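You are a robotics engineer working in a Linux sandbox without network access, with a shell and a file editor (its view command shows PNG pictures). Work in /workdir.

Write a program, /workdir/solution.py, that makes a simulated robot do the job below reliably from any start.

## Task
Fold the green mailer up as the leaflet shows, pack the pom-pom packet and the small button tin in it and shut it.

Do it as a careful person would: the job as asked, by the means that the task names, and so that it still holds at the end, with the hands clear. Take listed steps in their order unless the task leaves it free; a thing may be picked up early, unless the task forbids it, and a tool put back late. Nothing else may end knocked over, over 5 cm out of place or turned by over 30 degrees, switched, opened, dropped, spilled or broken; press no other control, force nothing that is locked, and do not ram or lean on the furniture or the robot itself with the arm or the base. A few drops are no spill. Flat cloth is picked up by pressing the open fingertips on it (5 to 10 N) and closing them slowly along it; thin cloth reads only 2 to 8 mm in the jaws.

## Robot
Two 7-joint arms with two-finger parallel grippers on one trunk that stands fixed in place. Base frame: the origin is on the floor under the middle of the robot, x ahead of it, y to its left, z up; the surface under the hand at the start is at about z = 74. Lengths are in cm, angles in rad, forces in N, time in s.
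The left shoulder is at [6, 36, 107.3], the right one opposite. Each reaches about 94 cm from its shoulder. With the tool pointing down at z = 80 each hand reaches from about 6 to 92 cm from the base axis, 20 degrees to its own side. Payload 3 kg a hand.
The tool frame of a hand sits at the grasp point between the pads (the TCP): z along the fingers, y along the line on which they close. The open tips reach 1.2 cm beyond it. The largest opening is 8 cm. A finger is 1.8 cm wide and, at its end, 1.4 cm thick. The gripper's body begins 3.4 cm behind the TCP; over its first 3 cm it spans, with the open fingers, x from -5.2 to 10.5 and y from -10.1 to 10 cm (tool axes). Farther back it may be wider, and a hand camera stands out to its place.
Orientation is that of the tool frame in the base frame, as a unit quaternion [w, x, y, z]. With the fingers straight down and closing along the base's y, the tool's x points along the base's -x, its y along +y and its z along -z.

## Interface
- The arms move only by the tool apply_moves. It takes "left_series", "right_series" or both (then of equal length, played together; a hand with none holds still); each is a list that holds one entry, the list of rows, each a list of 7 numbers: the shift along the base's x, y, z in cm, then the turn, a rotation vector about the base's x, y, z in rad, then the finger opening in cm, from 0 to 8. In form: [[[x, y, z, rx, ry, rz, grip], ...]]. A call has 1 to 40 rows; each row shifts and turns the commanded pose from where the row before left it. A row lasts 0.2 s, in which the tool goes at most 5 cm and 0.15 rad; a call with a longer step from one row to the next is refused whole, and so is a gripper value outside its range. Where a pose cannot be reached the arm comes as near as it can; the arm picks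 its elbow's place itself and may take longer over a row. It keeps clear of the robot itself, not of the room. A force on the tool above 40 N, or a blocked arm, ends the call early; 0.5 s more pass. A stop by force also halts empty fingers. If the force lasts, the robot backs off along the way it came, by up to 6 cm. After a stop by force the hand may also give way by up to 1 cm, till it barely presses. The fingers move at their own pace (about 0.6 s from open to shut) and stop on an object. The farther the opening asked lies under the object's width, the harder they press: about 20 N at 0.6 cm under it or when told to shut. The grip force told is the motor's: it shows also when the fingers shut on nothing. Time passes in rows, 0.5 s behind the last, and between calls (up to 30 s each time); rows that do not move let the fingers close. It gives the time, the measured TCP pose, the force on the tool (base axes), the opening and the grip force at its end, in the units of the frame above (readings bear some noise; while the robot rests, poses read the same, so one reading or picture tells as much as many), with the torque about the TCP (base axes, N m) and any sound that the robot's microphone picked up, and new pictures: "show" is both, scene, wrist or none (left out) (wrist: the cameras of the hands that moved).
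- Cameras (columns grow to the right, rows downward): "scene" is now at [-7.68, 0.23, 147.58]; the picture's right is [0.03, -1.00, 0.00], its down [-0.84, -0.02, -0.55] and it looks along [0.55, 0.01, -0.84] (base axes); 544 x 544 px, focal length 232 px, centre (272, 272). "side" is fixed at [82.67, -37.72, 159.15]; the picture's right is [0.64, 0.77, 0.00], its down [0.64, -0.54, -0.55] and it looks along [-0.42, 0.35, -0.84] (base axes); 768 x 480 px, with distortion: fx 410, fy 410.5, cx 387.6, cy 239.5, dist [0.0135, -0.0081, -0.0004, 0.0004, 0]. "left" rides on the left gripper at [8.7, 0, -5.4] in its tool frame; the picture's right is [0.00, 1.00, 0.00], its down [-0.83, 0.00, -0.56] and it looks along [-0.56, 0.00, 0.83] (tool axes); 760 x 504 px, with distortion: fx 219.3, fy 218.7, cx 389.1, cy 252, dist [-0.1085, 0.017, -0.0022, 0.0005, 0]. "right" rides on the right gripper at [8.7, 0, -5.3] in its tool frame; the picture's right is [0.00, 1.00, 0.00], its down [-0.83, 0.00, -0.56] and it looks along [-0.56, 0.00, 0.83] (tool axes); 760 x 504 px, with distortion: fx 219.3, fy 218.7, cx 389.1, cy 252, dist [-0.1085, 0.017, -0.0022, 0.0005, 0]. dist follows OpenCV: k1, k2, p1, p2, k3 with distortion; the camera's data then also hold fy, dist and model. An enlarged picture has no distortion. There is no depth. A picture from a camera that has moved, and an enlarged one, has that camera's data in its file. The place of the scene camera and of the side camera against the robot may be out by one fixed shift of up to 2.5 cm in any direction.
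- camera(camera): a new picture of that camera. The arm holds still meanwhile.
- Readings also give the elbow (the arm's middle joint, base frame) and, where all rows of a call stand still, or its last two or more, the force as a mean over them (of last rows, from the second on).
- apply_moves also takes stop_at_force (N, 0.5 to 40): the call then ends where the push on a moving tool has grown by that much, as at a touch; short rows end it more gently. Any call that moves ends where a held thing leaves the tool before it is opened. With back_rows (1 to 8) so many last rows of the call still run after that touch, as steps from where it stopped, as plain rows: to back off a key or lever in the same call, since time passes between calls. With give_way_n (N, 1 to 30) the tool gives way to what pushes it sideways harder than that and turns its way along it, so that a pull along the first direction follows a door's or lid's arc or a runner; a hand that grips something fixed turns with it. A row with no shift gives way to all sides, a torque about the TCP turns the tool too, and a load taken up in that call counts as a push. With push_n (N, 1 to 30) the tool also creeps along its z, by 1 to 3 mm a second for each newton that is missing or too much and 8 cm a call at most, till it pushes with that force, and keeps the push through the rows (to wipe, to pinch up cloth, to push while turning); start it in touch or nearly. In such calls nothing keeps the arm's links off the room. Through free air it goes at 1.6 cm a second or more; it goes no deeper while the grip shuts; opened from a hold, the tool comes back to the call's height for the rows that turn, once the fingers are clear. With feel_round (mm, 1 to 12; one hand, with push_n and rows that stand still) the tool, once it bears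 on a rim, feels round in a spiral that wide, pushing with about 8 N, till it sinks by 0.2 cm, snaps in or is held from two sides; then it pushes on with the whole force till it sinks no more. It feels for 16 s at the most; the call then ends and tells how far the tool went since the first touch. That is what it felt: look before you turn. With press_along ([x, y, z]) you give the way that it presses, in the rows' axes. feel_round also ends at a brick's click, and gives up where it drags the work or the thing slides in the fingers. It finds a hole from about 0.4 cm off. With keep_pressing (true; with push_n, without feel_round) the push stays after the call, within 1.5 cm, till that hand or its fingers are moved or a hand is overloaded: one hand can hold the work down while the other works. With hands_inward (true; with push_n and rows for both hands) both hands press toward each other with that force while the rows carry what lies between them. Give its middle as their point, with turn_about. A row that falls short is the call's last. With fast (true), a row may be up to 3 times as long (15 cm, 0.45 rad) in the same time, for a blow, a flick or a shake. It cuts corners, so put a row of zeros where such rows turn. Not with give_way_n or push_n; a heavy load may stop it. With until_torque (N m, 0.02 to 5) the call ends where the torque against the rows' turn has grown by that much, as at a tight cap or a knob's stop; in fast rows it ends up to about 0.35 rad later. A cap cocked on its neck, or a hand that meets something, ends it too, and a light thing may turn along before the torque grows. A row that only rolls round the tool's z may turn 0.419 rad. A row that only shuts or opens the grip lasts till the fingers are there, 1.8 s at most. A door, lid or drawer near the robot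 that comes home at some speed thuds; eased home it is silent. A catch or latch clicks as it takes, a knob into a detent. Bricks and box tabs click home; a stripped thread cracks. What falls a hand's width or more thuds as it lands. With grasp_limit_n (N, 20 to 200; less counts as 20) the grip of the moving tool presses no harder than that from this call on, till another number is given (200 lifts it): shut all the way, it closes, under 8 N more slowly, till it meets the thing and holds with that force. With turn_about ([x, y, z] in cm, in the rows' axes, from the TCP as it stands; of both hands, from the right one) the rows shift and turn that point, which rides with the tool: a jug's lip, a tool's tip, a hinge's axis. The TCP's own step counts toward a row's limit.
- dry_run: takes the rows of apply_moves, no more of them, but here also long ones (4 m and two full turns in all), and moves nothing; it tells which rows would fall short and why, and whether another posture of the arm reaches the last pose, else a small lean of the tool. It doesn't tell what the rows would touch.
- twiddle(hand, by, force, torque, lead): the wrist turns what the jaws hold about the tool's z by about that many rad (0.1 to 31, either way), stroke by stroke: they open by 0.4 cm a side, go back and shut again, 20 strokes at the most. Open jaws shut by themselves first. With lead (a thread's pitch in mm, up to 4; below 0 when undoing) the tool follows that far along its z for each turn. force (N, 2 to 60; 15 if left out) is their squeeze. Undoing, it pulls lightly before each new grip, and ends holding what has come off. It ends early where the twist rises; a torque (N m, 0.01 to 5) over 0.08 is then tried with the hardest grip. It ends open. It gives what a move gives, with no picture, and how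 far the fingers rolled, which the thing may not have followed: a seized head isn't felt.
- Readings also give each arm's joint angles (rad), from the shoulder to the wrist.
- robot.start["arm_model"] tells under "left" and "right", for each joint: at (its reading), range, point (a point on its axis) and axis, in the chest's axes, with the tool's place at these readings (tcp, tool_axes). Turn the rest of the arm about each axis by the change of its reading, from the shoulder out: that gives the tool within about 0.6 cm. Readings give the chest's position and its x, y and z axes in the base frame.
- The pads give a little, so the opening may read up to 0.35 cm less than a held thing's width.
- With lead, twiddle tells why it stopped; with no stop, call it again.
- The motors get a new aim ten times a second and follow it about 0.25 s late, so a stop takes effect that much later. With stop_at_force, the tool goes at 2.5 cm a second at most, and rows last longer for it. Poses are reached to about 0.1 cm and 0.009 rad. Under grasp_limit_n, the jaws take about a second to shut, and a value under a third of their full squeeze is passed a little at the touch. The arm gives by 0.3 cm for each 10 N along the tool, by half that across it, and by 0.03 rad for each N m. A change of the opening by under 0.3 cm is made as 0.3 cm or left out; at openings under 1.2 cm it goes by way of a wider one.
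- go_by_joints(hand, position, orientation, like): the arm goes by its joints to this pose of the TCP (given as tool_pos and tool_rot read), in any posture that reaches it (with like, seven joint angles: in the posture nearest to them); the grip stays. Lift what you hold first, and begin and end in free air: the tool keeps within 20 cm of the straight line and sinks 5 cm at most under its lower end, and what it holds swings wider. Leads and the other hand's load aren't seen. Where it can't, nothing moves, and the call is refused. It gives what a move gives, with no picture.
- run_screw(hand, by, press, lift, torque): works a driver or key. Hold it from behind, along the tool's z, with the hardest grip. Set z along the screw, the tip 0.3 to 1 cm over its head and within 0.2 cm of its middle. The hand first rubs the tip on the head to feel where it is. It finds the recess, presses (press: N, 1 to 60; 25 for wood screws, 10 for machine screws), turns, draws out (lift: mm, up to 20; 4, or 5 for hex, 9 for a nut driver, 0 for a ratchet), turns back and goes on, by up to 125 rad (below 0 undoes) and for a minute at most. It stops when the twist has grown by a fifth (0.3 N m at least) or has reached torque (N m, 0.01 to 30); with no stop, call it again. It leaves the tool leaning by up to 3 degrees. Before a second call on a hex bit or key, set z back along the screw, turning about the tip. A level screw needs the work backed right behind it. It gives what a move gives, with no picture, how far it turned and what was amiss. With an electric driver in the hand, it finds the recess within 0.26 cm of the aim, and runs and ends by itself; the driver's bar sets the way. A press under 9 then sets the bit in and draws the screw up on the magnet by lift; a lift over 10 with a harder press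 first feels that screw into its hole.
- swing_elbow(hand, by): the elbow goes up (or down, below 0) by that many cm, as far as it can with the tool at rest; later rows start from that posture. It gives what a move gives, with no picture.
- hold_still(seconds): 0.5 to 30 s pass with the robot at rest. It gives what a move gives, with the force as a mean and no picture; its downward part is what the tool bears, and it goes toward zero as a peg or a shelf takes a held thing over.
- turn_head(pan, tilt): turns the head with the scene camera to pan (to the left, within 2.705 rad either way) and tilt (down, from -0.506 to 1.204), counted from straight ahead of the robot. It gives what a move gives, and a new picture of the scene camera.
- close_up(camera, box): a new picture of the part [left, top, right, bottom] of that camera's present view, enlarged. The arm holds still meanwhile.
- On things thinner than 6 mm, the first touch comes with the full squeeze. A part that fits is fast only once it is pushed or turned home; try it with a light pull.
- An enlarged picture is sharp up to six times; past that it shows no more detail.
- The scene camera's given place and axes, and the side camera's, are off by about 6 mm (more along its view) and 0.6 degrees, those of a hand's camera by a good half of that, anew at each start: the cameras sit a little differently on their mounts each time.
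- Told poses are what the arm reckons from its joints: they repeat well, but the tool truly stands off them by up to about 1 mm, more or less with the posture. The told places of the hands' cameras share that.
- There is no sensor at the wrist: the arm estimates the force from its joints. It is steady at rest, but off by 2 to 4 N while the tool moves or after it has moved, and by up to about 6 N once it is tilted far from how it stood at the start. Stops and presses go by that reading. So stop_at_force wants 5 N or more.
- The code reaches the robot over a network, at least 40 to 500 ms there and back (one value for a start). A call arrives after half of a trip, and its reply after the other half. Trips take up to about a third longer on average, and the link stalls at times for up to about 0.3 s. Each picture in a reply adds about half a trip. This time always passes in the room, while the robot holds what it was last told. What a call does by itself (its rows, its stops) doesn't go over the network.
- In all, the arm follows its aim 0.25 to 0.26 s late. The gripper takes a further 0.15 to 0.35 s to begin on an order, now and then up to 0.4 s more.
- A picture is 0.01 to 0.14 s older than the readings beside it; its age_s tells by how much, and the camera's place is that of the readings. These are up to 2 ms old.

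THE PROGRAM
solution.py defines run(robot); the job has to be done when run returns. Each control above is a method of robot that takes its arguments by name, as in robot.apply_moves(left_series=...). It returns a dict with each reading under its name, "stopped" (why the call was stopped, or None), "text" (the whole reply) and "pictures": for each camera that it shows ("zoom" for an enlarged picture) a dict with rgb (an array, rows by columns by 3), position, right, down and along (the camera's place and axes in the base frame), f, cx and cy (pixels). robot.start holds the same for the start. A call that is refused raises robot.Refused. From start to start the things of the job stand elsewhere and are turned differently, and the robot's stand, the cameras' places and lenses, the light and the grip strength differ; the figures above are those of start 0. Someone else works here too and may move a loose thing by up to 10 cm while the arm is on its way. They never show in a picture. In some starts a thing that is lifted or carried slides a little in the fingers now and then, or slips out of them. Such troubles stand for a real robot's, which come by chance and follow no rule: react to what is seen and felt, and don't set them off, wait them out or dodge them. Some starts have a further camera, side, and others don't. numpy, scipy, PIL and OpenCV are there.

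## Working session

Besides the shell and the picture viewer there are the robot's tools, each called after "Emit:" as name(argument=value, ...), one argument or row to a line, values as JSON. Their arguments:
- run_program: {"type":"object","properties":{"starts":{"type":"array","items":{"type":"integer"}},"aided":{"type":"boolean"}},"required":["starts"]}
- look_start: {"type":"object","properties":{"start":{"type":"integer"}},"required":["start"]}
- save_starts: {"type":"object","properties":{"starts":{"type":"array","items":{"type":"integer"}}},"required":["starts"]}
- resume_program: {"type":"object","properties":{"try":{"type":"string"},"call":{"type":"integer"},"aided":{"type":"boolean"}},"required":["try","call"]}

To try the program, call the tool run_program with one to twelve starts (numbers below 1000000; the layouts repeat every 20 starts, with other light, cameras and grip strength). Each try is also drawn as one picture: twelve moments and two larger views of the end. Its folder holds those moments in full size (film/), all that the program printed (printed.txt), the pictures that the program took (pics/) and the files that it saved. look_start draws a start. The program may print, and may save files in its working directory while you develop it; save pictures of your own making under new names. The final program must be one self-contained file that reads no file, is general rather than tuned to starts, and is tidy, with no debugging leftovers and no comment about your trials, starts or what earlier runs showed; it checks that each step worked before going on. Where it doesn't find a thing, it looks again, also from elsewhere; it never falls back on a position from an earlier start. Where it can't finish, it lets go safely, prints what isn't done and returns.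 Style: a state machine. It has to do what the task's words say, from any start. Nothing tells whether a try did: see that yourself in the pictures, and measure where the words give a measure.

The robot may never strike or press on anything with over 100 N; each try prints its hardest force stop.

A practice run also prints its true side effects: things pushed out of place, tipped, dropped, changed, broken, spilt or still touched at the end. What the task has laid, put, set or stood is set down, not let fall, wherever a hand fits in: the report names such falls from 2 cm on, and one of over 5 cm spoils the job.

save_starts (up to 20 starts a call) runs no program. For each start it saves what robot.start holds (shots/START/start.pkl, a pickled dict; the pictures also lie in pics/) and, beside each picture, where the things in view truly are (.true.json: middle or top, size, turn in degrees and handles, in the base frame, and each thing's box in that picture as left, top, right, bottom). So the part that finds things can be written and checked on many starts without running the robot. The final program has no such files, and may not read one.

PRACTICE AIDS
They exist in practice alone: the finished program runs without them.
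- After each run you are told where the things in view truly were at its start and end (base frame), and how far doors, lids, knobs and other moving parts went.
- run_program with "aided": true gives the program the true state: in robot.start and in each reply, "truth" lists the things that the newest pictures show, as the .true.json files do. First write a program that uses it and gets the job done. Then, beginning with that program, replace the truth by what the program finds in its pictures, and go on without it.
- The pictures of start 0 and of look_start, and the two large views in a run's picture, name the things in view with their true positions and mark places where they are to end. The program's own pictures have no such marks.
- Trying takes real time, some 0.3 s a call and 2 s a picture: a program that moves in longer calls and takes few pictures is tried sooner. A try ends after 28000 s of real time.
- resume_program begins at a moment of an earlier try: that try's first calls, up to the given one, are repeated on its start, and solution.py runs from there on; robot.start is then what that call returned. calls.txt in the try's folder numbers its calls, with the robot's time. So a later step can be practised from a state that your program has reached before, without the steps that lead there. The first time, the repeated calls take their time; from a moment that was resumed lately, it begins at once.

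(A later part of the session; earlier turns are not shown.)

Emit:
run_program(
  starts=[100,101,102,103,104,105,106,107,108,109],
)

```text
start 100: the program ran to its end; ended at 1046 s after 547 calls; force stops 0; side effects: none; picture: runs/084_start100/film.png
truly, at the start (base frame, cm): green mailer middle [44.3, -0.2, 74.1], turned -133.0 degrees; pom-pom packet middle [39.4, 29.6, 74.9], turned -112.0 degrees; green mailer inside top [44.5, -0.4, 74.3], turned -133.0 degrees; small button tin middle [53.0, -28.9, 74.9], turned 17.0 degrees; green mailer left inner wall middle [57.5, 14.0, 74.1], turned to 0.0 degrees (shut 90.0, open 0.0); end board middle [50.5, 50.3, 79.1], turned -90.0 degrees; green mailer right lid wing middle [49.8, -19.8, 74.1], turned to 0.0 degrees (shut 90.0, open 0.0); green mailer tuck flap middle [63.0, -17.8, 74.1], turned to -0.0 degrees (shut 90.0, open 0.0); green mailer left wall top middle [55.2, 11.5, 74.1], turned to 0.0 degrees (shut 90.0, open 0.0); green mailer left front ear middle [45.8, 14.1, 74.1], turned to -0.0 degrees (shut 90.0, open 0.0); green mailer lid middle [57.0, -12.1, 74.1], turned to -0.0 degrees (shut 90.0, open 0.0); green mailer left outer wall middle [52.8, 8.9, 74.1], turned to -0.0 degrees (shut 90.0, open 0.0); green mailer right back ear middle [42.7, -14.5, 74.1], turned to 0.0 degrees (shut 90.0, open 0.0); green mailer back wall middle [50.7, -6.2, 74.1], turned to -0.0 degrees (shut 90.0, open 0.0); locking pin middle [56.3, 58.7, 76.6], turned -90.0 degrees; green mailer left back ear middle [58.4, 2.3, 74.1], turned to 0.0 degrees (shut 90.0, open 0.0)
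truly, at the end (base frame, cm): green mailer middle [52.4, 0.8, 74.1], turned -92.0 degrees; pom-pom packet middle [53.6, 3.8, 75.2], turned 178.0 degrees; green mailer inside top [52.8, 0.8, 74.3], turned -92.0 degrees; small button tin middle [52.2, -2.2, 75.2], turned 15.0 degrees; green mailer left wall top middle [52.6, 9.8, 80.5], turned to 83.4 degrees (shut 90.0, open 0.0); green mailer right wall top middle [52.1, -8.2, 80.5], turned to 81.0 degrees (shut 90.0, open 0.0); green mailer left front ear middle [49.4, 9.9, 77.2], turned to 89.5 degrees (shut 90.0, open 0.0); green mailer left outer wall middle [52.6, 10.1, 77.3], turned to 89.6 degrees (shut 90.0, open 0.0); green mailer left inner wall middle [52.6, 9.4, 77.4], turned to 95.9 degrees (shut 90.0, open 0.0); green mailer left lid wing middle [52.7, 8.9, 77.9], turned to 92.0 degrees (shut 90.0, open 0.0); green mailer right outer wall middle [52.1, -8.6, 77.3], turned to 89.6 degrees (shut 90.0, open 0.0); green mailer right front ear middle [48.9, -8.1, 77.2], turned to 89.5 degrees (shut 90.0, open 0.0); green mailer left back ear middle [55.7, 9.7, 77.1], turned to 89.5 degrees (shut 90.0, open 0.0); green mailer right inner wall middle [52.1, -7.9, 77.5], turned to 98.3 degrees (shut 90.0, open 0.0); green mailer right lid wing middle [52.2, -7.4, 77.9], turned to 91.7 degrees (shut 90.0, open 0.0); green mailer right back ear middle [55.2, -8.3, 77.1], turned to 89.8 degrees (shut 90.0, open 0.0)
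truly, parts that move: green mailer left inner wall turns from 90 (shut) to 0 (open) degrees: 0 at the start, 0 to 106.5 on the way, 95.9 at the end; green mailer right lid wing turns from 90 (shut) to 0 (open) degrees: 0 at the start, 0 to 157.4 on the way, 91.7 at the end; green mailer tuck flap turns from 90 (shut) to 0 (open) degrees: -0 at the start, -0 to 116.7 on the way, 88.4 at the end; green mailer left wall top turns from 90 (shut) to 0 (open) degrees: 0 at the start, -0.2 to 99.6 on the way, 83.4 at the end; green mailer left front ear turns from 90 (shut) to 0 (open) degrees: -0 at the start, -37.7 to 139.8 on the way, 89.5 at the end; green mailer lid turns from 90 (shut) to 0 (open) degrees: -0 at the start, -39.6 to 91.2 on the way, 91.2 at the end; green mailer left outer wall turns from 90 (shut) to 0 (open) degrees: -0 at the start, -0.7 to 90.4 on the way, 89.6 at the end; green mailer right back ear turns from 90 (shut) to 0 (open) degrees: 0 at the start, -42.9 to 160.5 on the way, 89.8 at the end
Trying to pack the pom-pom packet: stopped in row 5 (left hand): the held thing left the tool; the commanded pose is now the measured one
Trying to shut the lid: the right hand found nothing to bear on
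The mailer is folded, packed and shut.

start 101: the program ran to its end; ended at 1039 s after 498 calls; force stops 0; side effects: none; picture: runs/084_start101/film.png
truly, at the start (base frame, cm): green mailer middle [39.3, 3.2, 74.1], turned -61.0 degrees; pom-pom packet middle [45.2, 46.1, 74.9], turned -170.0 degrees; green mailer inside top [39.7, 3.4, 74.3], turned -61.0 degrees; small button tin middle [37.2, -24.9, 74.9], turned 80.0 degrees; green mailer right inner wall middle [48.8, -13.7, 74.1], turned to 0.0 degrees (shut 90.0, open 0.0); green mailer right wall top middle [47.2, -10.7, 74.1], turned to 0.0 degrees (shut 90.0, open 0.0); green mailer left lid wing middle [49.5, 20.9, 74.1], turned to 0.0 degrees (shut 90.0, open 0.0); green mailer right back ear middle [52.5, -2.6, 74.1], turned to 0.0 degrees (shut 90.0, open 0.0); green mailer right outer wall middle [45.5, -7.7, 74.1], turned to -0.0 degrees (shut 90.0, open 0.0); green mailer tuck flap middle [61.8, 15.8, 74.1], turned to -0.0 degrees (shut 90.0, open 0.0); green mailer right lid wing middle [59.7, 2.6, 74.1], turned to 0.0 degrees (shut 90.0, open 0.0); green mailer lid middle [54.6, 11.7, 74.1], turned to -0.0 degrees (shut 90.0, open 0.0); green mailer right front ear middle [37.4, -11.0, 74.1], turned to -0.0 degrees (shut 90.0, open 0.0); green mailer left back ear middle [41.3, 17.5, 74.1], turned to 0.0 degrees (shut 90.0, open 0.0); end board middle [45.5, 60.3, 79.1], turned -90.0 degrees; mailer leaflet middle [80.6, 6.8, 87.3], turned -91.0 degrees
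truly, at the end (base frame, cm): green mailer middle [52.2, 0.3, 74.1], turned -87.0 degrees; pom-pom packet middle [52.3, 3.2, 75.2], turned -177.0 degrees; green mailer inside top [52.6, 0.4, 74.3], turned -87.0 degrees; small button tin middle [52.5, -2.5, 75.2], turned 82.0 degrees; green mailer left wall top middle [51.7, 9.3, 80.5], turned to 82.5 degrees (shut 90.0, open 0.0); green mailer right wall top middle [52.7, -8.7, 80.5], turned to 84.3 degrees (shut 90.0, open 0.0); green mailer left outer wall middle [51.7, 9.7, 77.3], turned to 89.6 degrees (shut 90.0, open 0.0); green mailer left front ear middle [48.5, 9.2, 77.2], turned to 89.5 degrees (shut 90.0, open 0.0); green mailer left inner wall middle [51.7, 9.0, 77.4], turned to 96.8 degrees (shut 90.0, open 0.0); green mailer right front ear middle [49.5, -8.8, 77.2], turned to 89.5 degrees (shut 90.0, open 0.0); green mailer left lid wing middle [51.8, 8.4, 77.9], turned to 92.6 degrees (shut 90.0, open 0.0); green mailer right outer wall middle [52.7, -9.0, 77.3], turned to 89.6 degrees (shut 90.0, open 0.0); green mailer left back ear middle [54.8, 9.5, 77.1], turned to 89.5 degrees (shut 90.0, open 0.0); green mailer right inner wall middle [52.7, -8.3, 77.4], turned to 95.1 degrees (shut 90.0, open 0.0); green mailer right lid wing middle [52.7, -7.8, 77.9], turned to 92.1 degrees (shut 90.0, open 0.0); green mailer right back ear middle [55.8, -8.5, 77.1], turned to 89.5 degrees (shut 90.0, open 0.0)
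truly, parts that move: green mailer right inner wall turns from 90 (shut) to 0 (open) degrees: 0 at the start, 0 to 110.2 on the way, 95.1 at the end; green mailer right wall top turns from 90 (shut) to 0 (open) degrees: 0 at the start, -0.2 to 99.3 on the way, 84.3 at the end; green mailer left lid wing turns from 90 (shut) to 0 (open) degrees: 0 at the start, -2.4 to 158.3 on the way, 92.6 at the end; green mailer right back ear turns from 90 (shut) to 0 (open) degrees: 0 at the start, -45.2 to 158.3 on the way, 89.5 at the end; green mailer right outer wall turns from 90 (shut) to 0 (open) degrees: -0 at the start, -0.3 to 90.4 on the way, 89.6 at the end; green mailer tuck flap turns from 90 (shut) to 0 (open) degrees: -0 at the start, -0 to 114.2 on the way, 88.4 at the end; green mailer right lid wing turns from 90 (shut) to 0 (open) degrees: 0 at the start, 0 to 157.7 on the way, 92.1 at the end; green mailer lid turns from 90 (shut) to 0 (open) degrees: -0 at the start, -39.5 to 91.2 on the way, 91.2 at the end
The mailer is folded, packed and shut.

start 102: the program ran to its end; ended at 960 s after 507 calls; force stops 0; side effects: none; picture: runs/084_start102/film.png
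truly, at the start (base frame, cm): green mailer middle [49.3, 6.8, 74.1], turned -38.0 degrees; pom-pom packet middle [41.4, 33.7, 74.9], turned 85.0 degrees; green mailer inside top [49.5, 7.1, 74.3], turned -38.0 degrees; small button tin middle [42.7, -17.1, 74.9], turned -135.0 degrees; green mailer right front ear middle [53.0, -7.1, 74.1], turned to -0.0 degrees (shut 90.0, open 0.0); green mailer right inner wall middle [64.6, -5.2, 74.1], turned to 0.0 degrees (shut 90.0, open 0.0); green mailer right wall top middle [61.9, -3.1, 74.1], turned to 0.0 degrees (shut 90.0, open 0.0); green mailer right outer wall middle [59.1, -0.9, 74.1], turned to -0.0 degrees (shut 90.0, open 0.0); green mailer front wall middle [43.9, -0.1, 74.1], turned to 0.0 degrees (shut 90.0, open 0.0); green mailer tuck flap middle [65.2, 27.0, 74.1], turned to -0.0 degrees (shut 90.0, open 0.0); green mailer left lid wing middle [51.8, 27.1, 74.1], turned to 0.0 degrees (shut 90.0, open 0.0); green mailer lid middle [60.1, 20.5, 74.1], turned to -0.0 degrees (shut 90.0, open 0.0); green mailer right back ear middle [63.7, 6.5, 74.1], turned to 0.0 degrees (shut 90.0, open 0.0); green mailer left back ear middle [45.6, 20.7, 74.1], turned to 0.0 degrees (shut 90.0, open 0.0); green mailer right lid wing middle [68.4, 14.1, 74.1], turned to 0.0 degrees (shut 90.0, open 0.0); green mailer back wall middle [54.7, 13.8, 74.1], turned to -0.0 degrees (shut 90.0, open 0.0)
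truly, at the end (base frame, cm): green mailer middle [52.1, 0.0, 74.1], turned -91.0 degrees; pom-pom packet middle [51.9, 2.9, 75.2], turned -1.0 degrees; green mailer inside top [52.5, 0.0, 74.3], turned -91.0 degrees; small button tin middle [51.2, -3.1, 75.2], turned -136.0 degrees; green mailer right wall top middle [52.0, -9.0, 80.5], turned to 81.6 degrees (shut 90.0, open 0.0); green mailer left wall top middle [52.1, 9.0, 80.5], turned to 81.7 degrees (shut 90.0, open 0.0); green mailer right outer wall middle [52.0, -9.4, 77.3], turned to 89.6 degrees (shut 90.0, open 0.0); green mailer left outer wall middle [52.1, 9.3, 77.3], turned to 89.6 degrees (shut 90.0, open 0.0); green mailer left front ear middle [49.0, 9.0, 77.2], turned to 89.5 degrees (shut 90.0, open 0.0); green mailer right front ear middle [48.8, -9.0, 77.2], turned to 89.5 degrees (shut 90.0, open 0.0); green mailer right inner wall middle [52.0, -8.6, 77.5], turned to 97.7 degrees (shut 90.0, open 0.0); green mailer right lid wing middle [52.1, -8.2, 77.9], turned to 90.7 degrees (shut 90.0, open 0.0); green mailer left inner wall middle [52.1, 8.6, 77.4], turned to 97.5 degrees (shut 90.0, open 0.0); green mailer left lid wing middle [52.3, 8.2, 77.9], turned to 90.8 degrees (shut 90.0, open 0.0); green mailer right back ear middle [55.1, -9.0, 77.1], turned to 89.5 degrees (shut 90.0, open 0.0); green mailer left back ear middle [55.2, 9.0, 77.1], turned to 89.5 degrees (shut 90.0, open 0.0)
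truly, parts that move: green mailer right front ear turns from 90 (shut) to 0 (open) degrees: -0 at the start, -37.7 to 137 on the way, 89.5 at the end; green mailer right inner wall turns from 90 (shut) to 0 (open) degrees: 0 at the start, 0 to 109.3 on the way, 97.7 at the end; green mailer right wall top turns from 90 (shut) to 0 (open) degrees: 0 at the start, -0.2 to 98.8 on the way, 81.6 at the end; green mailer right outer wall turns from 90 (shut) to 0 (open) degrees: -0 at the start, -0 to 90.4 on the way, 89.6 at the end; green mailer front wall turns from 90 (shut) to 0 (open) degrees: 0 at the start, 0 to 149.4 on the way, 89.3 at the end; green mailer tuck flap turns from 90 (shut) to 0 (open) degrees: -0 at the start, -0 to 114.2 on the way, 88.1 at the end; green mailer left lid wing turns from 90 (shut) to 0 (open) degrees: 0 at the start, -1.7 to 155.9 on the way, 90.8 at the end; green mailer lid turns from 90 (shut) to 0 (open) degrees: -0 at the start, -39.4 to 91.5 on the way, 91.5 at the end
The mailer is folded, packed and shut.

start 103: the program ran to its end; ended at 1461 s after 684 calls; force stops 0; side effects: none; picture: runs/084_start103/film.png
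truly, at the start (base frame, cm): green mailer middle [49.6, 15.6, 74.1], turned -44.0 degrees; pom-pom packet middle [50.7, 44.8, 74.9], turned 9.0 degrees; green mailer inside top [49.8, 15.9, 74.3], turned -44.0 degrees; small button tin middle [55.6, -27.8, 74.9], turned 137.0 degrees; green mailer left back ear middle [47.3, 29.8, 74.1], turned to 0.0 degrees (shut 90.0, open 0.0); green mailer left inner wall middle [35.6, 29.1, 74.1], turned to 0.0 degrees (shut 90.0, open 0.0); green mailer left wall top middle [38.0, 26.7, 74.1], turned to 0.0 degrees (shut 90.0, open 0.0); green mailer left outer wall middle [40.6, 24.3, 74.1], turned to -0.0 degrees (shut 90.0, open 0.0); green mailer left lid wing middle [54.1, 35.5, 74.1], turned to 0.0 degrees (shut 90.0, open 0.0); green mailer back wall middle [55.7, 22.0, 74.1], turned to -0.0 degrees (shut 90.0, open 0.0); green mailer left front ear middle [35.3, 17.4, 74.1], turned to -0.0 degrees (shut 90.0, open 0.0); green mailer lid middle [61.7, 28.2, 74.1], turned to -0.0 degrees (shut 90.0, open 0.0); green mailer right front ear middle [51.8, 1.4, 74.1], turned to -0.0 degrees (shut 90.0, open 0.0); end board middle [50.5, 60.3, 79.1], turned -90.0 degrees; green mailer right inner wall middle [63.5, 2.1, 74.1], turned to 0.0 degrees (shut 90.0, open 0.0); green mailer tuck flap middle [67.4, 34.1, 74.1], turned to -0.0 degrees (shut 90.0, open 0.0)
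truly, at the end (base frame, cm): green mailer middle [52.6, 0.5, 74.1], turned -89.0 degrees; pom-pom packet middle [50.7, 44.8, 74.9], turned 9.0 degrees; green mailer inside top [53.0, 0.5, 74.3], turned -89.0 degrees; small button tin middle [57.6, -33.5, 74.9], turned 136.0 degrees; green mailer right inner wall middle [52.9, -15.7, 81.5], turned to 1.4 degrees (shut 90.0, open 0.0); green mailer left lid wing middle [59.4, 11.1, 85.9], turned to -1.3 degrees (shut 90.0, open 0.0); green mailer right wall top middle [52.8, -13.4, 79.0], turned to 1.3 degrees (shut 90.0, open 0.0); green mailer right lid wing middle [59.6, -9.9, 85.9], turned to 0.0 degrees (shut 90.0, open 0.0); green mailer left inner wall middle [52.4, 19.9, 74.2], turned to 0.1 degrees (shut 90.0, open 0.0); green mailer left wall top middle [52.4, 16.5, 74.2], turned to -0.0 degrees (shut 90.0, open 0.0); green mailer left front ear middle [49.2, 9.8, 77.3], turned to 81.8 degrees (shut 90.0, open 0.0); green mailer right outer wall middle [52.8, -11.0, 76.4], turned to 46.2 degrees (shut 90.0, open 0.0); green mailer right front ear middle [49.5, -8.8, 77.3], turned to 84.0 degrees (shut 90.0, open 0.0); green mailer left outer wall middle [52.5, 13.0, 74.2], turned to 0.1 degrees (shut 90.0, open 0.0); green mailer left back ear middle [56.0, 9.5, 77.4], turned to 91.3 degrees (shut 90.0, open 0.0); green mailer right back ear middle [56.2, -8.4, 77.4], turned to 91.3 degrees (shut 90.0, open 0.0)
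truly, parts that move: green mailer left back ear turns from 90 (shut) to 0 (open) degrees: 0 at the start, -45.9 to 156.2 on the way, 91.3 at the end; green mailer left inner wall turns from 90 (shut) to 0 (open) degrees: 0 at the start, 0 to 0.6 on the way, 0.1 at the end; green mailer left wall top turns from 90 (shut) to 0 (open) degrees: 0 at the start, -0.2 to 0.3 on the way, -0 at the end; green mailer left outer wall turns from 90 (shut) to 0 (open) degrees: -0 at the start, -1.2 to 1.1 on the way, 0.1 at the end; green mailer left lid wing turns from 90 (shut) to 0 (open) degrees: 0 at the start, -2.9 to 0.9 on the way, -1.3 at the end; green mailer back wall turns from 90 (shut) to 0 (open) degrees: -0 at the start, -0 to 152.8 on the way, 83.7 at the end; green mailer left front ear turns from 90 (shut) to 0 (open) degrees: -0 at the start, -37.8 to 141.3 on the way, 81.8 at the end; green mailer lid turns from 90 (shut) to 0 (open) degrees: -0 at the start, -2.1 to 9 on the way, 0.9 at the end
Trying to make room for the blank: the button tin isn't under the hand
Trying to loosen the back wall: the mailer isn't seen as it should look
Trying to loosen the back wall: the mailer isn't seen as it should look
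Trying to loosen the back wall: the mailer isn't seen as it should look
Trying to raise the back wall: the front panel hasn't stayed folded
Trying to bring the mailer within easy reach: the mailer isn't seen as it should look
Trying to bring the mailer within easy reach: the mailer isn't seen as it should look
Trying to turn in the right front ear: the right front ear panel hasn't stayed folded
Trying to turn in the left back ear: the left back ear panel hasn't stayed folded
Trying to turn in the left back ear: the left back ear panel hasn't stayed folded
Trying to raise the right outer wall: the mailer isn't seen as it should look
Trying to raise the right outer wall: the mailer isn't seen as it should look
Trying to raise the right outer wall: the mailer isn't seen as it should look
Trying to raise the right outer wall: the mailer isn't seen as it should look
Not done: raise the right outer wall; lock the right inner wall; raise the left outer wall; lock the left inner wall; pack the pom-pom packet; pack the button tin; fold the right wing; fold the left wing; fold the tuck flap; shut the lid

start 104: the program ran to its end; ended at 1185 s after 559 calls; force stops 0; side effects: none; picture: runs/084_start104/film.png
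truly, at the start (base frame, cm): green mailer middle [62.1, 2.3, 74.1], turned 54.0 degrees; pom-pom packet middle [64.1, 29.1, 74.9], turned -32.0 degrees; green mailer inside top [61.8, 2.5, 74.3], turned 54.0 degrees; small button tin middle [64.0, -24.5, 74.9], turned -9.0 degrees; green mailer right lid wing middle [54.1, 21.1, 74.1], turned to 0.0 degrees (shut 90.0, open 0.0); green mailer right back ear middle [61.8, 16.7, 74.1], turned to 0.0 degrees (shut 90.0, open 0.0); green mailer lid middle [48.0, 12.5, 74.1], turned to -0.0 degrees (shut 90.0, open 0.0); green mailer back wall middle [55.0, 7.4, 74.1], turned to -0.0 degrees (shut 90.0, open 0.0); green mailer tuck flap middle [41.3, 17.3, 74.1], turned to -0.0 degrees (shut 90.0, open 0.0); green mailer right outer wall middle [69.4, 12.4, 74.1], turned to -0.0 degrees (shut 90.0, open 0.0); green mailer right wall top middle [71.5, 15.2, 74.1], turned to 0.0 degrees (shut 90.0, open 0.0); green mailer left lid wing middle [41.8, 4.0, 74.1], turned to 0.0 degrees (shut 90.0, open 0.0); green mailer right inner wall middle [73.5, 18.0, 74.1], turned to 0.0 degrees (shut 90.0, open 0.0); green mailer left inner wall middle [50.7, -13.5, 74.1], turned to 0.0 degrees (shut 90.0, open 0.0); green mailer left front ear middle [62.4, -12.1, 74.1], turned to -0.0 degrees (shut 90.0, open 0.0); green mailer left back ear middle [48.4, -2.0, 74.1], turned to 0.0 degrees (shut 90.0, open 0.0)
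truly, at the end (base frame, cm): green mailer middle [52.4, 0.0, 74.1], turned -87.0 degrees; pom-pom packet middle [52.3, 2.8, 75.2], turned 4.0 degrees; green mailer inside top [52.8, 0.0, 74.3], turned -87.0 degrees; small button tin middle [52.7, -2.9, 75.2], turned -6.0 degrees; green mailer left wall top middle [52.0, 9.0, 80.5], turned to 81.3 degrees (shut 90.0, open 0.0); green mailer right wall top middle [52.9, -9.0, 80.5], turned to 83.2 degrees (shut 90.0, open 0.0); green mailer left outer wall middle [52.0, 9.3, 77.3], turned to 89.6 degrees (shut 90.0, open 0.0); green mailer right front ear middle [49.7, -9.2, 77.2], turned to 89.5 degrees (shut 90.0, open 0.0); green mailer left front ear middle [48.8, 8.8, 77.2], turned to 89.5 degrees (shut 90.0, open 0.0); green mailer right outer wall middle [52.9, -9.4, 77.3], turned to 89.6 degrees (shut 90.0, open 0.0); green mailer left inner wall middle [52.0, 8.6, 77.5], turned to 97.9 degrees (shut 90.0, open 0.0); green mailer left lid wing middle [52.2, 8.1, 77.9], turned to 92.9 degrees (shut 90.0, open 0.0); green mailer right inner wall middle [52.8, -8.6, 77.4], turned to 96.1 degrees (shut 90.0, open 0.0); green mailer right lid wing middle [52.9, -8.1, 77.9], turned to 92.6 degrees (shut 90.0, open 0.0); green mailer left back ear middle [55.1, 9.1, 77.1], turned to 89.5 degrees (shut 90.0, open 0.0); green mailer right back ear middle [55.9, -8.9, 77.1], turned to 89.6 degrees (shut 90.0, open 0.0)
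truly, parts that move: green mailer right lid wing turns from 90 (shut) to 0 (open) degrees: 0 at the start, -0.1 to 158.4 on the way, 92.6 at the end; green mailer right back ear turns from 90 (shut) to 0 (open) degrees: 0 at the start, -42.7 to 159 on the way, 89.6 at the end; green mailer lid turns from 90 (shut) to 0 (open) degrees: -0 at the start, -40.7 to 91.2 on the way, 91.2 at the end; green mailer back wall turns from 90 (shut) to 0 (open) degrees: -0 at the start, -0 to 152 on the way, 91.1 at the end; green mailer tuck flap turns from 90 (shut) to 0 (open) degrees: -0 at the start, -0 to 113.6 on the way, 88.4 at the end; green mailer right outer wall turns from 90 (shut) to 0 (open) degrees: -0 at the start, -0.2 to 90.4 on the way, 89.6 at the end; green mailer right wall top turns from 90 (shut) to 0 (open) degrees: 0 at the start, -0.2 to 99.3 on the way, 83.2 at the end; green mailer left lid wing turns from 90 (shut) to 0 (open) degrees: 0 at the start, -2.6 to 158.7 on the way, 92.9 at the end
The mailer is folded, packed and shut.

start 105: the program ran to its end; ended at 1126 s after 503 calls; force stops 0; side effects: none; picture: runs/084_start105/film.png
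truly, at the start (base frame, cm): green mailer middle [50.7, 2.2, 74.1], turned -99.0 degrees; pom-pom packet middle [71.7, 39.4, 74.9], turned -65.0 degrees; green mailer inside top [51.0, 2.1, 74.3], turned -99.0 degrees; small button tin middle [50.3, -29.6, 74.9], turned 24.0 degrees; green mailer right wall top middle [48.1, -13.6, 74.1], turned to 0.0 degrees (shut 90.0, open 0.0); green mailer right inner wall middle [47.5, -17.0, 74.1], turned to 0.0 degrees (shut 90.0, open 0.0); green mailer right outer wall middle [48.6, -10.2, 74.1], turned to -0.0 degrees (shut 90.0, open 0.0); green mailer right back ear middle [57.4, -10.6, 74.1], turned to 0.0 degrees (shut 90.0, open 0.0); green mailer right front ear middle [40.3, -7.8, 74.1], turned to -0.0 degrees (shut 90.0, open 0.0); green mailer left inner wall middle [53.8, 21.3, 74.1], turned to 0.0 degrees (shut 90.0, open 0.0); green mailer right lid wing middle [66.2, -11.0, 74.1], turned to 0.0 degrees (shut 90.0, open 0.0); green mailer left wall top middle [53.2, 18.0, 74.1], turned to 0.0 degrees (shut 90.0, open 0.0); green mailer left outer wall middle [52.7, 14.5, 74.1], turned to -0.0 degrees (shut 90.0, open 0.0); green mailer back wall middle [59.4, 0.8, 74.1], turned to -0.0 degrees (shut 90.0, open 0.0); green mailer left front ear middle [43.9, 14.9, 74.1], turned to -0.0 degrees (shut 90.0, open 0.0); green mailer front wall middle [42.0, 3.6, 74.1], turned to 0.0 degrees (shut 90.0, open 0.0)
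truly, at the end (base frame, cm): green mailer middle [52.2, 0.0, 74.1], turned -87.0 degrees; pom-pom packet middle [52.3, 2.8, 75.2], turned 2.0 degrees; green mailer inside top [52.6, 0.1, 74.3], turned -87.0 degrees; small button tin middle [53.4, -2.9, 75.2], turned 25.0 degrees; green mailer left wall top middle [51.8, 9.0, 80.5], turned to 82.2 degrees (shut 90.0, open 0.0); green mailer right wall top middle [52.6, -9.0, 80.5], turned to 81.9 degrees (shut 90.0, open 0.0); green mailer right front ear middle [49.5, -9.1, 77.2], turned to 89.5 degrees (shut 90.0, open 0.0); green mailer left outer wall middle [51.8, 9.4, 77.3], turned to 89.6 degrees (shut 90.0, open 0.0); green mailer right outer wall middle [52.7, -9.3, 77.3], turned to 89.6 degrees (shut 90.0, open 0.0); green mailer left front ear middle [48.6, 8.9, 77.2], turned to 89.5 degrees (shut 90.0, open 0.0); green mailer left inner wall middle [51.8, 8.7, 77.4], turned to 97.1 degrees (shut 90.0, open 0.0); green mailer left lid wing middle [51.9, 8.1, 77.9], turned to 93.6 degrees (shut 90.0, open 0.0); green mailer right inner wall middle [52.6, -8.6, 77.4], turned to 97.4 degrees (shut 90.0, open 0.0); green mailer right lid wing middle [52.7, -8.0, 77.9], turned to 93.3 degrees (shut 90.0, open 0.0); green mailer left back ear middle [54.9, 9.2, 77.1], turned to 89.5 degrees (shut 90.0, open 0.0); green mailer right back ear middle [55.7, -8.8, 77.1], turned to 89.6 degrees (shut 90.0, open 0.0)
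truly, parts that move: green mailer right wall top turns from 90 (shut) to 0 (open) degrees: 0 at the start, -0.2 to 99.4 on the way, 81.9 at the end; green mailer right inner wall turns from 90 (shut) to 0 (open) degrees: 0 at the start, 0 to 109.8 on the way, 97.4 at the end; green mailer right outer wall turns from 90 (shut) to 0 (open) degrees: -0 at the start, -0.3 to 90.4 on the way, 89.6 at the end; green mailer right back ear turns from 90 (shut) to 0 (open) degrees: 0 at the start, -45 to 160.1 on the way, 89.6 at the end; green mailer right front ear turns from 90 (shut) to 0 (open) degrees: -0 at the start, -38.6 to 138.9 on the way, 89.5 at the end; green mailer left inner wall turns from 90 (shut) to 0 (open) degrees: 0 at the start, 0 to 110 on the way, 97.1 at the end; green mailer right lid wing turns from 90 (shut) to 0 (open) degrees: 0 at the start, -0.2 to 159.3 on the way, 93.3 at the end; green mailer left wall top turns from 90 (shut) to 0 (open) degrees: 0 at the start, -0.2 to 99.5 on the way, 82.2 at the end
The mailer is folded, packed and shut.

start 106: the program ran to its end; ended at 1086 s after 535 calls; force stops 0; side effects: none; picture: runs/084_start106/film.png
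truly, at the start (base frame, cm): green mailer middle [51.9, -11.8, 74.1], turned -9.0 degrees; pom-pom packet middle [61.2, 23.8, 74.9], turned 44.0 degrees; green mailer inside top [51.9, -11.4, 74.3], turned -9.0 degrees; small button tin middle [44.7, -28.2, 74.9], turned -164.0 degrees; green mailer tuck flap middle [55.7, 13.6, 74.1], turned to -0.0 degrees (shut 90.0, open 0.0); green mailer lid middle [54.5, 5.4, 74.1], turned to -0.0 degrees (shut 90.0, open 0.0); green mailer left lid wing middle [44.1, 7.0, 74.1], turned to 0.0 degrees (shut 90.0, open 0.0); green mailer right lid wing middle [64.9, 3.9, 74.1], turned to 0.0 degrees (shut 90.0, open 0.0); green mailer back wall middle [53.2, -3.1, 74.1], turned to -0.0 degrees (shut 90.0, open 0.0); green mailer front wall middle [50.6, -20.5, 74.1], turned to 0.0 degrees (shut 90.0, open 0.0); green mailer left front ear middle [39.2, -18.7, 74.1], turned to -0.0 degrees (shut 90.0, open 0.0); green mailer left back ear middle [41.8, -1.5, 74.1], turned to 0.0 degrees (shut 90.0, open 0.0); green mailer right back ear middle [64.5, -5.0, 74.1], turned to 0.0 degrees (shut 90.0, open 0.0); end board middle [55.5, 50.3, 79.1], turned -90.0 degrees; green mailer right front ear middle [62.0, -22.1, 74.1], turned to -0.0 degrees (shut 90.0, open 0.0); green mailer left outer wall middle [39.5, -10.0, 74.1], turned to -0.0 degrees (shut 90.0, open 0.0)
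truly, at the end (base frame, cm): green mailer middle [52.7, 0.5, 74.1], turned -88.0 degrees; pom-pom packet middle [52.3, 3.5, 75.2], turned 2.0 degrees; green mailer inside top [53.1, 0.5, 74.3], turned -88.0 degrees; small button tin middle [52.6, -2.6, 75.2], turned -162.0 degrees; green mailer left wall top middle [52.3, 9.5, 80.5], turned to 81.3 degrees (shut 90.0, open 0.0); green mailer right wall top middle [53.0, -8.5, 80.5], turned to 79.9 degrees (shut 90.0, open 0.0); green mailer left outer wall middle [52.3, 9.9, 77.3], turned to 89.6 degrees (shut 90.0, open 0.0); green mailer left front ear middle [49.1, 9.4, 77.2], turned to 89.5 degrees (shut 90.0, open 0.0); green mailer left inner wall middle [52.3, 9.1, 77.5], turned to 97.9 degrees (shut 90.0, open 0.0); green mailer left lid wing middle [52.5, 8.6, 77.9], turned to 92.4 degrees (shut 90.0, open 0.0); green mailer right front ear middle [49.9, -8.6, 77.2], turned to 89.5 degrees (shut 90.0, open 0.0); green mailer right outer wall middle [53.1, -8.8, 77.3], turned to 89.6 degrees (shut 90.0, open 0.0); green mailer left back ear middle [55.4, 9.6, 77.1], turned to 89.5 degrees (shut 90.0, open 0.0); green mailer right inner wall middle [53.0, -8.1, 77.5], turned to 99.3 degrees (shut 90.0, open 0.0); green mailer right lid wing middle [53.1, -7.6, 77.9], turned to 92.0 degrees (shut 90.0, open 0.0); green mailer right back ear middle [56.1, -8.4, 77.1], turned to 89.5 degrees (shut 90.0, open 0.0)
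truly, parts that move: green mailer tuck flap turns from 90 (shut) to 0 (open) degrees: -0 at the start, -0 to 113 on the way, 88.1 at the end; green mailer lid turns from 90 (shut) to 0 (open) degrees: -0 at the start, -39.7 to 91.5 on the way, 91.5 at the end; green mailer left lid wing turns from 90 (shut) to 0 (open) degrees: 0 at the start, -2.7 to 158.3 on the way, 92.4 at the end; green mailer right lid wing turns from 90 (shut) to 0 (open) degrees: 0 at the start, -0.2 to 157.6 on the way, 92 at the end; green mailer back wall turns from 90 (shut) to 0 (open) degrees: -0 at the start, -0 to 152.8 on the way, 90.9 at the end; green mailer front wall turns from 90 (shut) to 0 (open) degrees: 0 at the start, 0 to 150.3 on the way, 89.3 at the end; green mailer left front ear turns from 90 (shut) to 0 (open) degrees: -0 at the start, -41.9 to 140.9 on the way, 89.5 at the end; green mailer left back ear turns from 90 (shut) to 0 (open) degrees: 0 at the start, -45.5 to 153.7 on the way, 89.5 at the end
The mailer is folded, packed and shut.

start 107: the program ran to its end; ended at 1168 s after 587 calls; force stops 1, the hardest at 40 N; side effects: none; picture: runs/084_start107/film.png
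truly, at the start (base frame, cm): green mailer middle [49.4, 13.0, 74.1], turned -161.0 degrees; pom-pom packet middle [46.5, 32.6, 74.9], turned 130.0 degrees; green mailer inside top [49.6, 12.6, 74.3], turned -161.0 degrees; small button tin middle [39.8, -18.2, 74.9], turned -161.0 degrees; green mailer right lid wing middle [45.3, -7.0, 74.1], turned to 0.0 degrees (shut 90.0, open 0.0); green mailer lid middle [55.2, -3.5, 74.1], turned to -0.0 degrees (shut 90.0, open 0.0); green mailer right back ear middle [41.4, 1.0, 74.1], turned to 0.0 degrees (shut 90.0, open 0.0); green mailer back wall middle [52.3, 4.7, 74.1], turned to -0.0 degrees (shut 90.0, open 0.0); green mailer tuck flap middle [57.9, -11.3, 74.1], turned to -0.0 degrees (shut 90.0, open 0.0); end board middle [50.5, 65.3, 79.1], turned -90.0 degrees; green mailer right outer wall middle [37.6, 8.9, 74.1], turned to -0.0 degrees (shut 90.0, open 0.0); green mailer left lid wing middle [65.1, 0.0, 74.1], turned to 0.0 degrees (shut 90.0, open 0.0); green mailer right wall top middle [34.3, 7.7, 74.1], turned to -0.0 degrees (shut 90.0, open 0.0); green mailer left front ear middle [57.4, 25.0, 74.1], turned to -0.0 degrees (shut 90.0, open 0.0); green mailer left back ear middle [63.1, 8.6, 74.1], turned to 0.0 degrees (shut 90.0, open 0.0); green mailer right inner wall middle [31.1, 6.6, 74.1], turned to 0.0 degrees (shut 90.0, open 0.0)
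truly, at the end (base frame, cm): green mailer middle [52.1, 0.8, 74.1], turned -87.0 degrees; pom-pom packet middle [52.0, 3.8, 75.2], turned -176.0 degrees; green mailer inside top [52.5, 0.8, 74.3], turned -87.0 degrees; small button tin middle [53.2, -2.1, 75.2], turned -156.0 degrees; green mailer left wall top middle [51.6, 9.8, 80.5], turned to 82.4 degrees (shut 90.0, open 0.0); green mailer right wall top middle [52.6, -8.2, 80.5], turned to 86.5 degrees (shut 90.0, open 0.0); green mailer left outer wall middle [51.6, 10.1, 77.3], turned to 89.6 degrees (shut 90.0, open 0.0); green mailer left front ear middle [48.4, 9.6, 77.2], turned to 89.5 degrees (shut 90.0, open 0.0); green mailer left inner wall middle [51.6, 9.4, 77.4], turned to 96.9 degrees (shut 90.0, open 0.0); green mailer left lid wing middle [51.8, 8.9, 77.9], turned to 93.1 degrees (shut 90.0, open 0.0); green mailer left back ear middle [54.7, 10.0, 77.1], turned to 89.5 degrees (shut 90.0, open 0.0); green mailer right front ear middle [49.4, -8.4, 77.2], turned to 89.5 degrees (shut 90.0, open 0.0); green mailer right outer wall middle [52.6, -8.5, 77.3], turned to 89.6 degrees (shut 90.0, open 0.0); green mailer right inner wall middle [52.6, -7.8, 77.4], turned to 92.9 degrees (shut 90.0, open 0.0); green mailer right lid wing middle [52.7, -7.3, 77.9], turned to 91.5 degrees (shut 90.0, open 0.0); green mailer right back ear middle [55.7, -8.0, 77.1], turned to 89.5 degrees (shut 90.0, open 0.0)
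truly, parts that move: green mailer right lid wing turns from 90 (shut) to 0 (open) degrees: 0 at the start, 0 to 157.1 on the way, 91.5 at the end; green mailer lid turns from 90 (shut) to 0 (open) degrees: -0 at the start, -39.9 to 91.5 on the way, 91.5 at the end; green mailer right back ear turns from 90 (shut) to 0 (open) degrees: 0 at the start, -45.8 to 159.2 on the way, 89.5 at the end; green mailer back wall turns from 90 (shut) to 0 (open) degrees: -0 at the start, -0 to 152.8 on the way, 90.9 at the end; green mailer tuck flap turns from 90 (shut) to 0 (open) degrees: -0 at the start, -0 to 114.5 on the way, 88.1 at the end; green mailer right outer wall turns from 90 (shut) to 0 (open) degrees: -0 at the start, -0.6 to 90.4 on the way, 89.6 at the end; green mailer left lid wing turns from 90 (shut) to 0 (open) degrees: 0 at the start, -2.9 to 159.3 on the way, 93.1 at the end; green mailer right wall top turns from 90 (shut) to 0 (open) degrees: -0 at the start, -0.2 to 99.3 on the way, 86.5 at the end
The mailer is folded, packed and shut.

start 108: the program ran to its end; ended at 1045 s after 526 calls; force stops 0; side effects: none; picture: runs/084_start108/film.png
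truly, at the start (base frame, cm): green mailer middle [52.5, 4.2, 74.1], turned -27.0 degrees; pom-pom packet middle [54.8, 38.3, 74.9], turned -125.0 degrees; green mailer inside top [52.7, 4.6, 74.3], turned -27.0 degrees; small button tin middle [45.7, -21.4, 74.9], turned 88.0 degrees; green mailer left lid wing middle [51.0, 24.5, 74.1], turned to 0.0 degrees (shut 90.0, open 0.0); green mailer left back ear middle [46.2, 17.1, 74.1], turned to 0.0 degrees (shut 90.0, open 0.0); green mailer right front ear middle [58.9, -8.7, 74.1], turned to -0.0 degrees (shut 90.0, open 0.0); green mailer front wall middle [48.6, -3.6, 74.1], turned to 0.0 degrees (shut 90.0, open 0.0); green mailer left wall top middle [38.3, 11.4, 74.1], turned to -0.0 degrees (shut 90.0, open 0.0); green mailer left outer wall middle [41.4, 9.8, 74.1], turned to -0.0 degrees (shut 90.0, open 0.0); green mailer lid middle [60.4, 19.8, 74.1], turned to -0.0 degrees (shut 90.0, open 0.0); green mailer left inner wall middle [35.2, 13.0, 74.1], turned to 0.0 degrees (shut 90.0, open 0.0); green mailer back wall middle [56.5, 12.1, 74.1], turned to -0.0 degrees (shut 90.0, open 0.0); green mailer tuck flap middle [64.1, 27.1, 74.1], turned to -0.0 degrees (shut 90.0, open 0.0); green mailer right outer wall middle [63.7, -1.4, 74.1], turned to -0.0 degrees (shut 90.0, open 0.0); green mailer right wall top middle [66.8, -3.0, 74.1], turned to 0.0 degrees (shut 90.0, open 0.0)
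truly, at the end (base frame, cm): green mailer middle [52.1, 0.1, 74.1], turned -86.0 degrees; pom-pom packet middle [52.2, 3.0, 75.2], turned -176.0 degrees; green mailer inside top [52.5, 0.1, 74.3], turned -86.0 degrees; small button tin middle [52.0, -3.0, 75.2], turned 94.0 degrees; green mailer left wall top middle [51.5, 9.1, 80.5], turned to 82.1 degrees (shut 90.0, open 0.0); green mailer right wall top middle [52.7, -8.9, 80.5], turned to 81.2 degrees (shut 90.0, open 0.0); green mailer left outer wall middle [51.5, 9.4, 77.3], turned to 89.6 degrees (shut 90.0, open 0.0); green mailer right front ear middle [49.5, -9.1, 77.2], turned to 89.5 degrees (shut 90.0, open 0.0); green mailer left front ear middle [48.3, 8.9, 77.2], turned to 89.5 degrees (shut 90.0, open 0.0); green mailer right outer wall middle [52.7, -9.2, 77.3], turned to 89.6 degrees (shut 90.0, open 0.0); green mailer left inner wall middle [51.5, 8.7, 77.4], turned to 97.1 degrees (shut 90.0, open 0.0); green mailer left lid wing middle [51.6, 8.2, 77.9], turned to 92.2 degrees (shut 90.0, open 0.0); green mailer right inner wall middle [52.7, -8.5, 77.5], turned to 98.1 degrees (shut 90.0, open 0.0); green mailer right lid wing middle [52.7, -8.0, 77.9], turned to 92.1 degrees (shut 90.0, open 0.0); green mailer left back ear middle [54.6, 9.3, 77.1], turned to 89.5 degrees (shut 90.0, open 0.0); green mailer right back ear middle [55.8, -8.7, 77.1], turned to 89.5 degrees (shut 90.0, open 0.0)
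truly, parts that move: green mailer left lid wing turns from 90 (shut) to 0 (open) degrees: 0 at the start, -2.9 to 157.8 on the way, 92.2 at the end; green mailer left back ear turns from 90 (shut) to 0 (open) degrees: 0 at the start, -42.1 to 156.1 on the way, 89.5 at the end; green mailer right front ear turns from 90 (shut) to 0 (open) degrees: -0 at the start, -38.3 to 138.5 on the way, 89.5 at the end; green mailer front wall turns from 90 (shut) to 0 (open) degrees: 0 at the start, 0 to 149.4 on the way, 89.2 at the end; green mailer left wall top turns from 90 (shut) to 0 (open) degrees: -0 at the start, -0.1 to 99.6 on the way, 82.1 at the end; green mailer left outer wall turns from 90 (shut) to 0 (open) degrees: -0 at the start, -0.9 to 90.4 on the way, 89.6 at the end; green mailer lid turns from 90 (shut) to 0 (open) degrees: -0 at the start, -39.5 to 91.2 on the way, 91.2 at the end; green mailer left inner wall turns from 90 (shut) to 0 (open) degrees: 0 at the start, 0 to 110.5 on the way, 97.1 at the end
The mailer is folded, packed and shut.

start 109: the program ran to its end; ended at 1066 s after 568 calls; force stops 0; side effects: none; picture: runs/084_start109/film.png
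truly, at the start (base frame, cm): green mailer middle [48.4, -9.8, 74.1], turned -79.0 degrees; pom-pom packet middle [52.4, 18.7, 74.9], turned -60.0 degrees; green mailer inside top [48.8, -9.8, 74.3], turned -79.0 degrees; small button tin middle [42.3, -33.6, 74.9], turned -32.0 degrees; green mailer right front ear middle [42.1, -22.8, 74.1], turned to -0.0 degrees (shut 90.0, open 0.0); green mailer right wall top middle [51.4, -25.5, 74.1], turned to 0.0 degrees (shut 90.0, open 0.0); green mailer right outer wall middle [50.8, -22.1, 74.1], turned to -0.0 degrees (shut 90.0, open 0.0); green mailer right inner wall middle [52.1, -28.9, 74.1], turned to 0.0 degrees (shut 90.0, open 0.0); green mailer front wall middle [39.8, -11.5, 74.1], turned to 0.0 degrees (shut 90.0, open 0.0); green mailer right back ear middle [59.1, -19.5, 74.1], turned to 0.0 degrees (shut 90.0, open 0.0); green mailer left wall top middle [45.4, 5.9, 74.1], turned to 0.0 degrees (shut 90.0, open 0.0); green mailer left inner wall middle [44.8, 9.2, 74.1], turned to 0.0 degrees (shut 90.0, open 0.0); green mailer left outer wall middle [46.1, 2.4, 74.1], turned to -0.0 degrees (shut 90.0, open 0.0); green mailer left front ear middle [37.7, -0.2, 74.1], turned to -0.0 degrees (shut 90.0, open 0.0); green mailer back wall middle [57.1, -8.2, 74.1], turned to -0.0 degrees (shut 90.0, open 0.0); green mailer left back ear middle [54.8, 3.1, 74.1], turned to 0.0 degrees (shut 90.0, open 0.0)
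truly, at the end (base frame, cm): green mailer middle [53.0, 0.8, 74.1], turned -85.0 degrees; pom-pom packet middle [53.3, 3.8, 75.2], turned 6.0 degrees; green mailer inside top [53.4, 0.8, 74.3], turned -85.0 degrees; small button tin middle [52.9, -2.2, 75.2], turned -27.0 degrees; green mailer left wall top middle [52.3, 9.8, 80.5], turned to 81.4 degrees (shut 90.0, open 0.0); green mailer right wall top middle [53.8, -8.2, 80.5], turned to 84.1 degrees (shut 90.0, open 0.0); green mailer left outer wall middle [52.3, 10.1, 77.3], turned to 89.6 degrees (shut 90.0, open 0.0); green mailer left front ear middle [49.1, 9.5, 77.2], turned to 89.5 degrees (shut 90.0, open 0.0); end board middle [55.5, 45.3, 79.1], turned -90.0 degrees; green mailer left inner wall middle [52.3, 9.4, 77.5], turned to 97.8 degrees (shut 90.0, open 0.0); green mailer left lid wing middle [52.5, 8.9, 77.9], turned to 92.3 degrees (shut 90.0, open 0.0); green mailer left back ear middle [55.4, 10.0, 77.1], turned to 89.5 degrees (shut 90.0, open 0.0); green mailer right front ear middle [50.6, -8.5, 77.2], turned to 89.5 degrees (shut 90.0, open 0.0); green mailer right outer wall middle [53.8, -8.5, 77.3], turned to 89.6 degrees (shut 90.0, open 0.0); green mailer right inner wall middle [53.7, -7.8, 77.4], turned to 95.2 degrees (shut 90.0, open 0.0); green mailer right lid wing middle [53.8, -7.3, 77.9], turned to 91.7 degrees (shut 90.0, open 0.0)
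truly, parts that move: green mailer right front ear turns from 90 (shut) to 0 (open) degrees: -0 at the start, -36.5 to 141.4 on the way, 89.5 at the end; green mailer right wall top turns from 90 (shut) to 0 (open) degrees: 0 at the start, -0.2 to 96.5 on the way, 84.1 at the end; green mailer right outer wall turns from 90 (shut) to 0 (open) degrees: -0 at the start, -0 to 90.4 on the way, 89.6 at the end; green mailer right inner wall turns from 90 (shut) to 0 (open) degrees: 0 at the start, 0 to 110.7 on the way, 95.2 at the end; green mailer front wall turns from 90 (shut) to 0 (open) degrees: 0 at the start, 0 to 149.1 on the way, 89.2 at the end; green mailer right back ear turns from 90 (shut) to 0 (open) degrees: 0 at the start, -38.2 to 155 on the way, 89.5 at the end; green mailer left wall top turns from 90 (shut) to 0 (open) degrees: 0 at the start, -0.2 to 99.5 on the way, 81.4 at the end; green mailer left inner wall turns from 90 (shut) to 0 (open) degrees: 0 at the start, 0 to 111.1 on the way, 97.8 at the end
Trying to lock the left inner wall: the tabs didn't click
The mailer is folded, packed and shut.
```

```bash
cd /workdir && ls runs/084_start103 runs/084_start103/pics | head -120; cat dev/sheet.py
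```

```text
runs/084_start103:
calls.txt
film
film.png
pics
printed.txt
solution.py

runs/084_start103/pics:
000_left.json
000_left.png
000_right.json
000_right.png
000_scene.json
000_scene.png
000_side.json
000_side.png
002_scene.json
002_scene.png
005_left.json
005_left.png
009_left.json
009_left.png
013_left.json
013_left.png
016_zoom.json
016_zoom.png
017_zoom.json
017_zoom.png
018_zoom.json
018_zoom.png
024_right.json
024_right.png
028_right.json
028_right.png
035_zoom.json
035_zoom.png
036_zoom.json
036_zoom.png
038_zoom.json
038_zoom.png
042_right.json
042_right.png
046_right.json
046_right.png
060_zoom.json
060_zoom.png
061_zoom.json
061_zoom.png
075_zoom.json
075_zoom.png
093_zoom.json
093_zoom.png
107_zoom.json
107_zoom.png
119_zoom.json
119_zoom.png
120_zoom.json
120_zoom.png
121_zoom.json
121_zoom.png
129_zoom.json
129_zoom.png
149_zoom.json
149_zoom.png
154_zoom.json
154_zoom.png
160_zoom.json
160_zoom.png
168_zoom.json
168_zoom.png
175_zoom.json
175_zoom.png
192_zoom.json
192_zoom.png
193_zoom.json
193_zoom.png
194_zoom.json
194_zoom.png
201_zoom.json
201_zoom.png
205_zoom.json
205_zoom.png
211_zoom.json
211_zoom.png
219_zoom.json
219_zoom.png
225_zoom.json
225_zoom.png
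243_zoom.json
243_zoom.png
244_zoom.json
244_zoom.png
245_zoom.json
245_zoom.png
252_zoom.json
252_zoom.png
256_zoom.json
256_zoom.png
261_zoom.json
261_zoom.png
269_zoom.json
269_zoom.png
275_zoom.json
275_zoom.png
292_zoom.json
292_zoom.png
293_zoom.json
293_zoom.png
294_zoom.json
294_zoom.png
300_zoom.json
300_zoom.png
305_zoom.json
305_zoom.png
310_zoom.json
310_zoom.png
317_zoom.json
317_zoom.png
324_zoom.json
import sys,cv2,glob,numpy as np,os
# sheet.py [run] pattern cols width [idx...]
runs=sorted(glob.glob('/workdir/runs/*'))
run=runs[-1] if sys.argv[1]=='-' else [r for r in runs if os.path.basename(r).startswith(sys.argv[1])][0]
f=sorted(glob.glob(f'{run}/{sys.argv[2]}')); cols=int(sys.argv[3]); W=int(sys.argv[4])
if len(sys.argv)>5: f=[f[int(i)] for i in sys.argv[5:]]
I=[]
for x in f:
    a=cv2.imread(x); a=cv2.resize(a,(W,int(a.shape[0]*W/a.shape[1])),interpolation=cv2.INTER_AREA if W<a.shape[1] else cv2.INTER_CUBIC)
    cv2.putText(a,os.path.basename(x)[:-4],(4,16),0,0.5,(0,0,255),2); I.append(a)
rows=[]
for i in range(0,len(I),cols):
    r=I[i:i+cols]; H=max(a.shape[0] for a in r)
    r=[np.pad(a,((0,H-a.shape[0]),(0,0),(0,0))) for a in r]+[np.zeros((H,W,3),np.uint8)]*(cols-len(r))
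    rows.append(np.hstack(r))
cv2.imwrite('/tmp/s.png',np.vstack(rows)); print(run,len(f))
```

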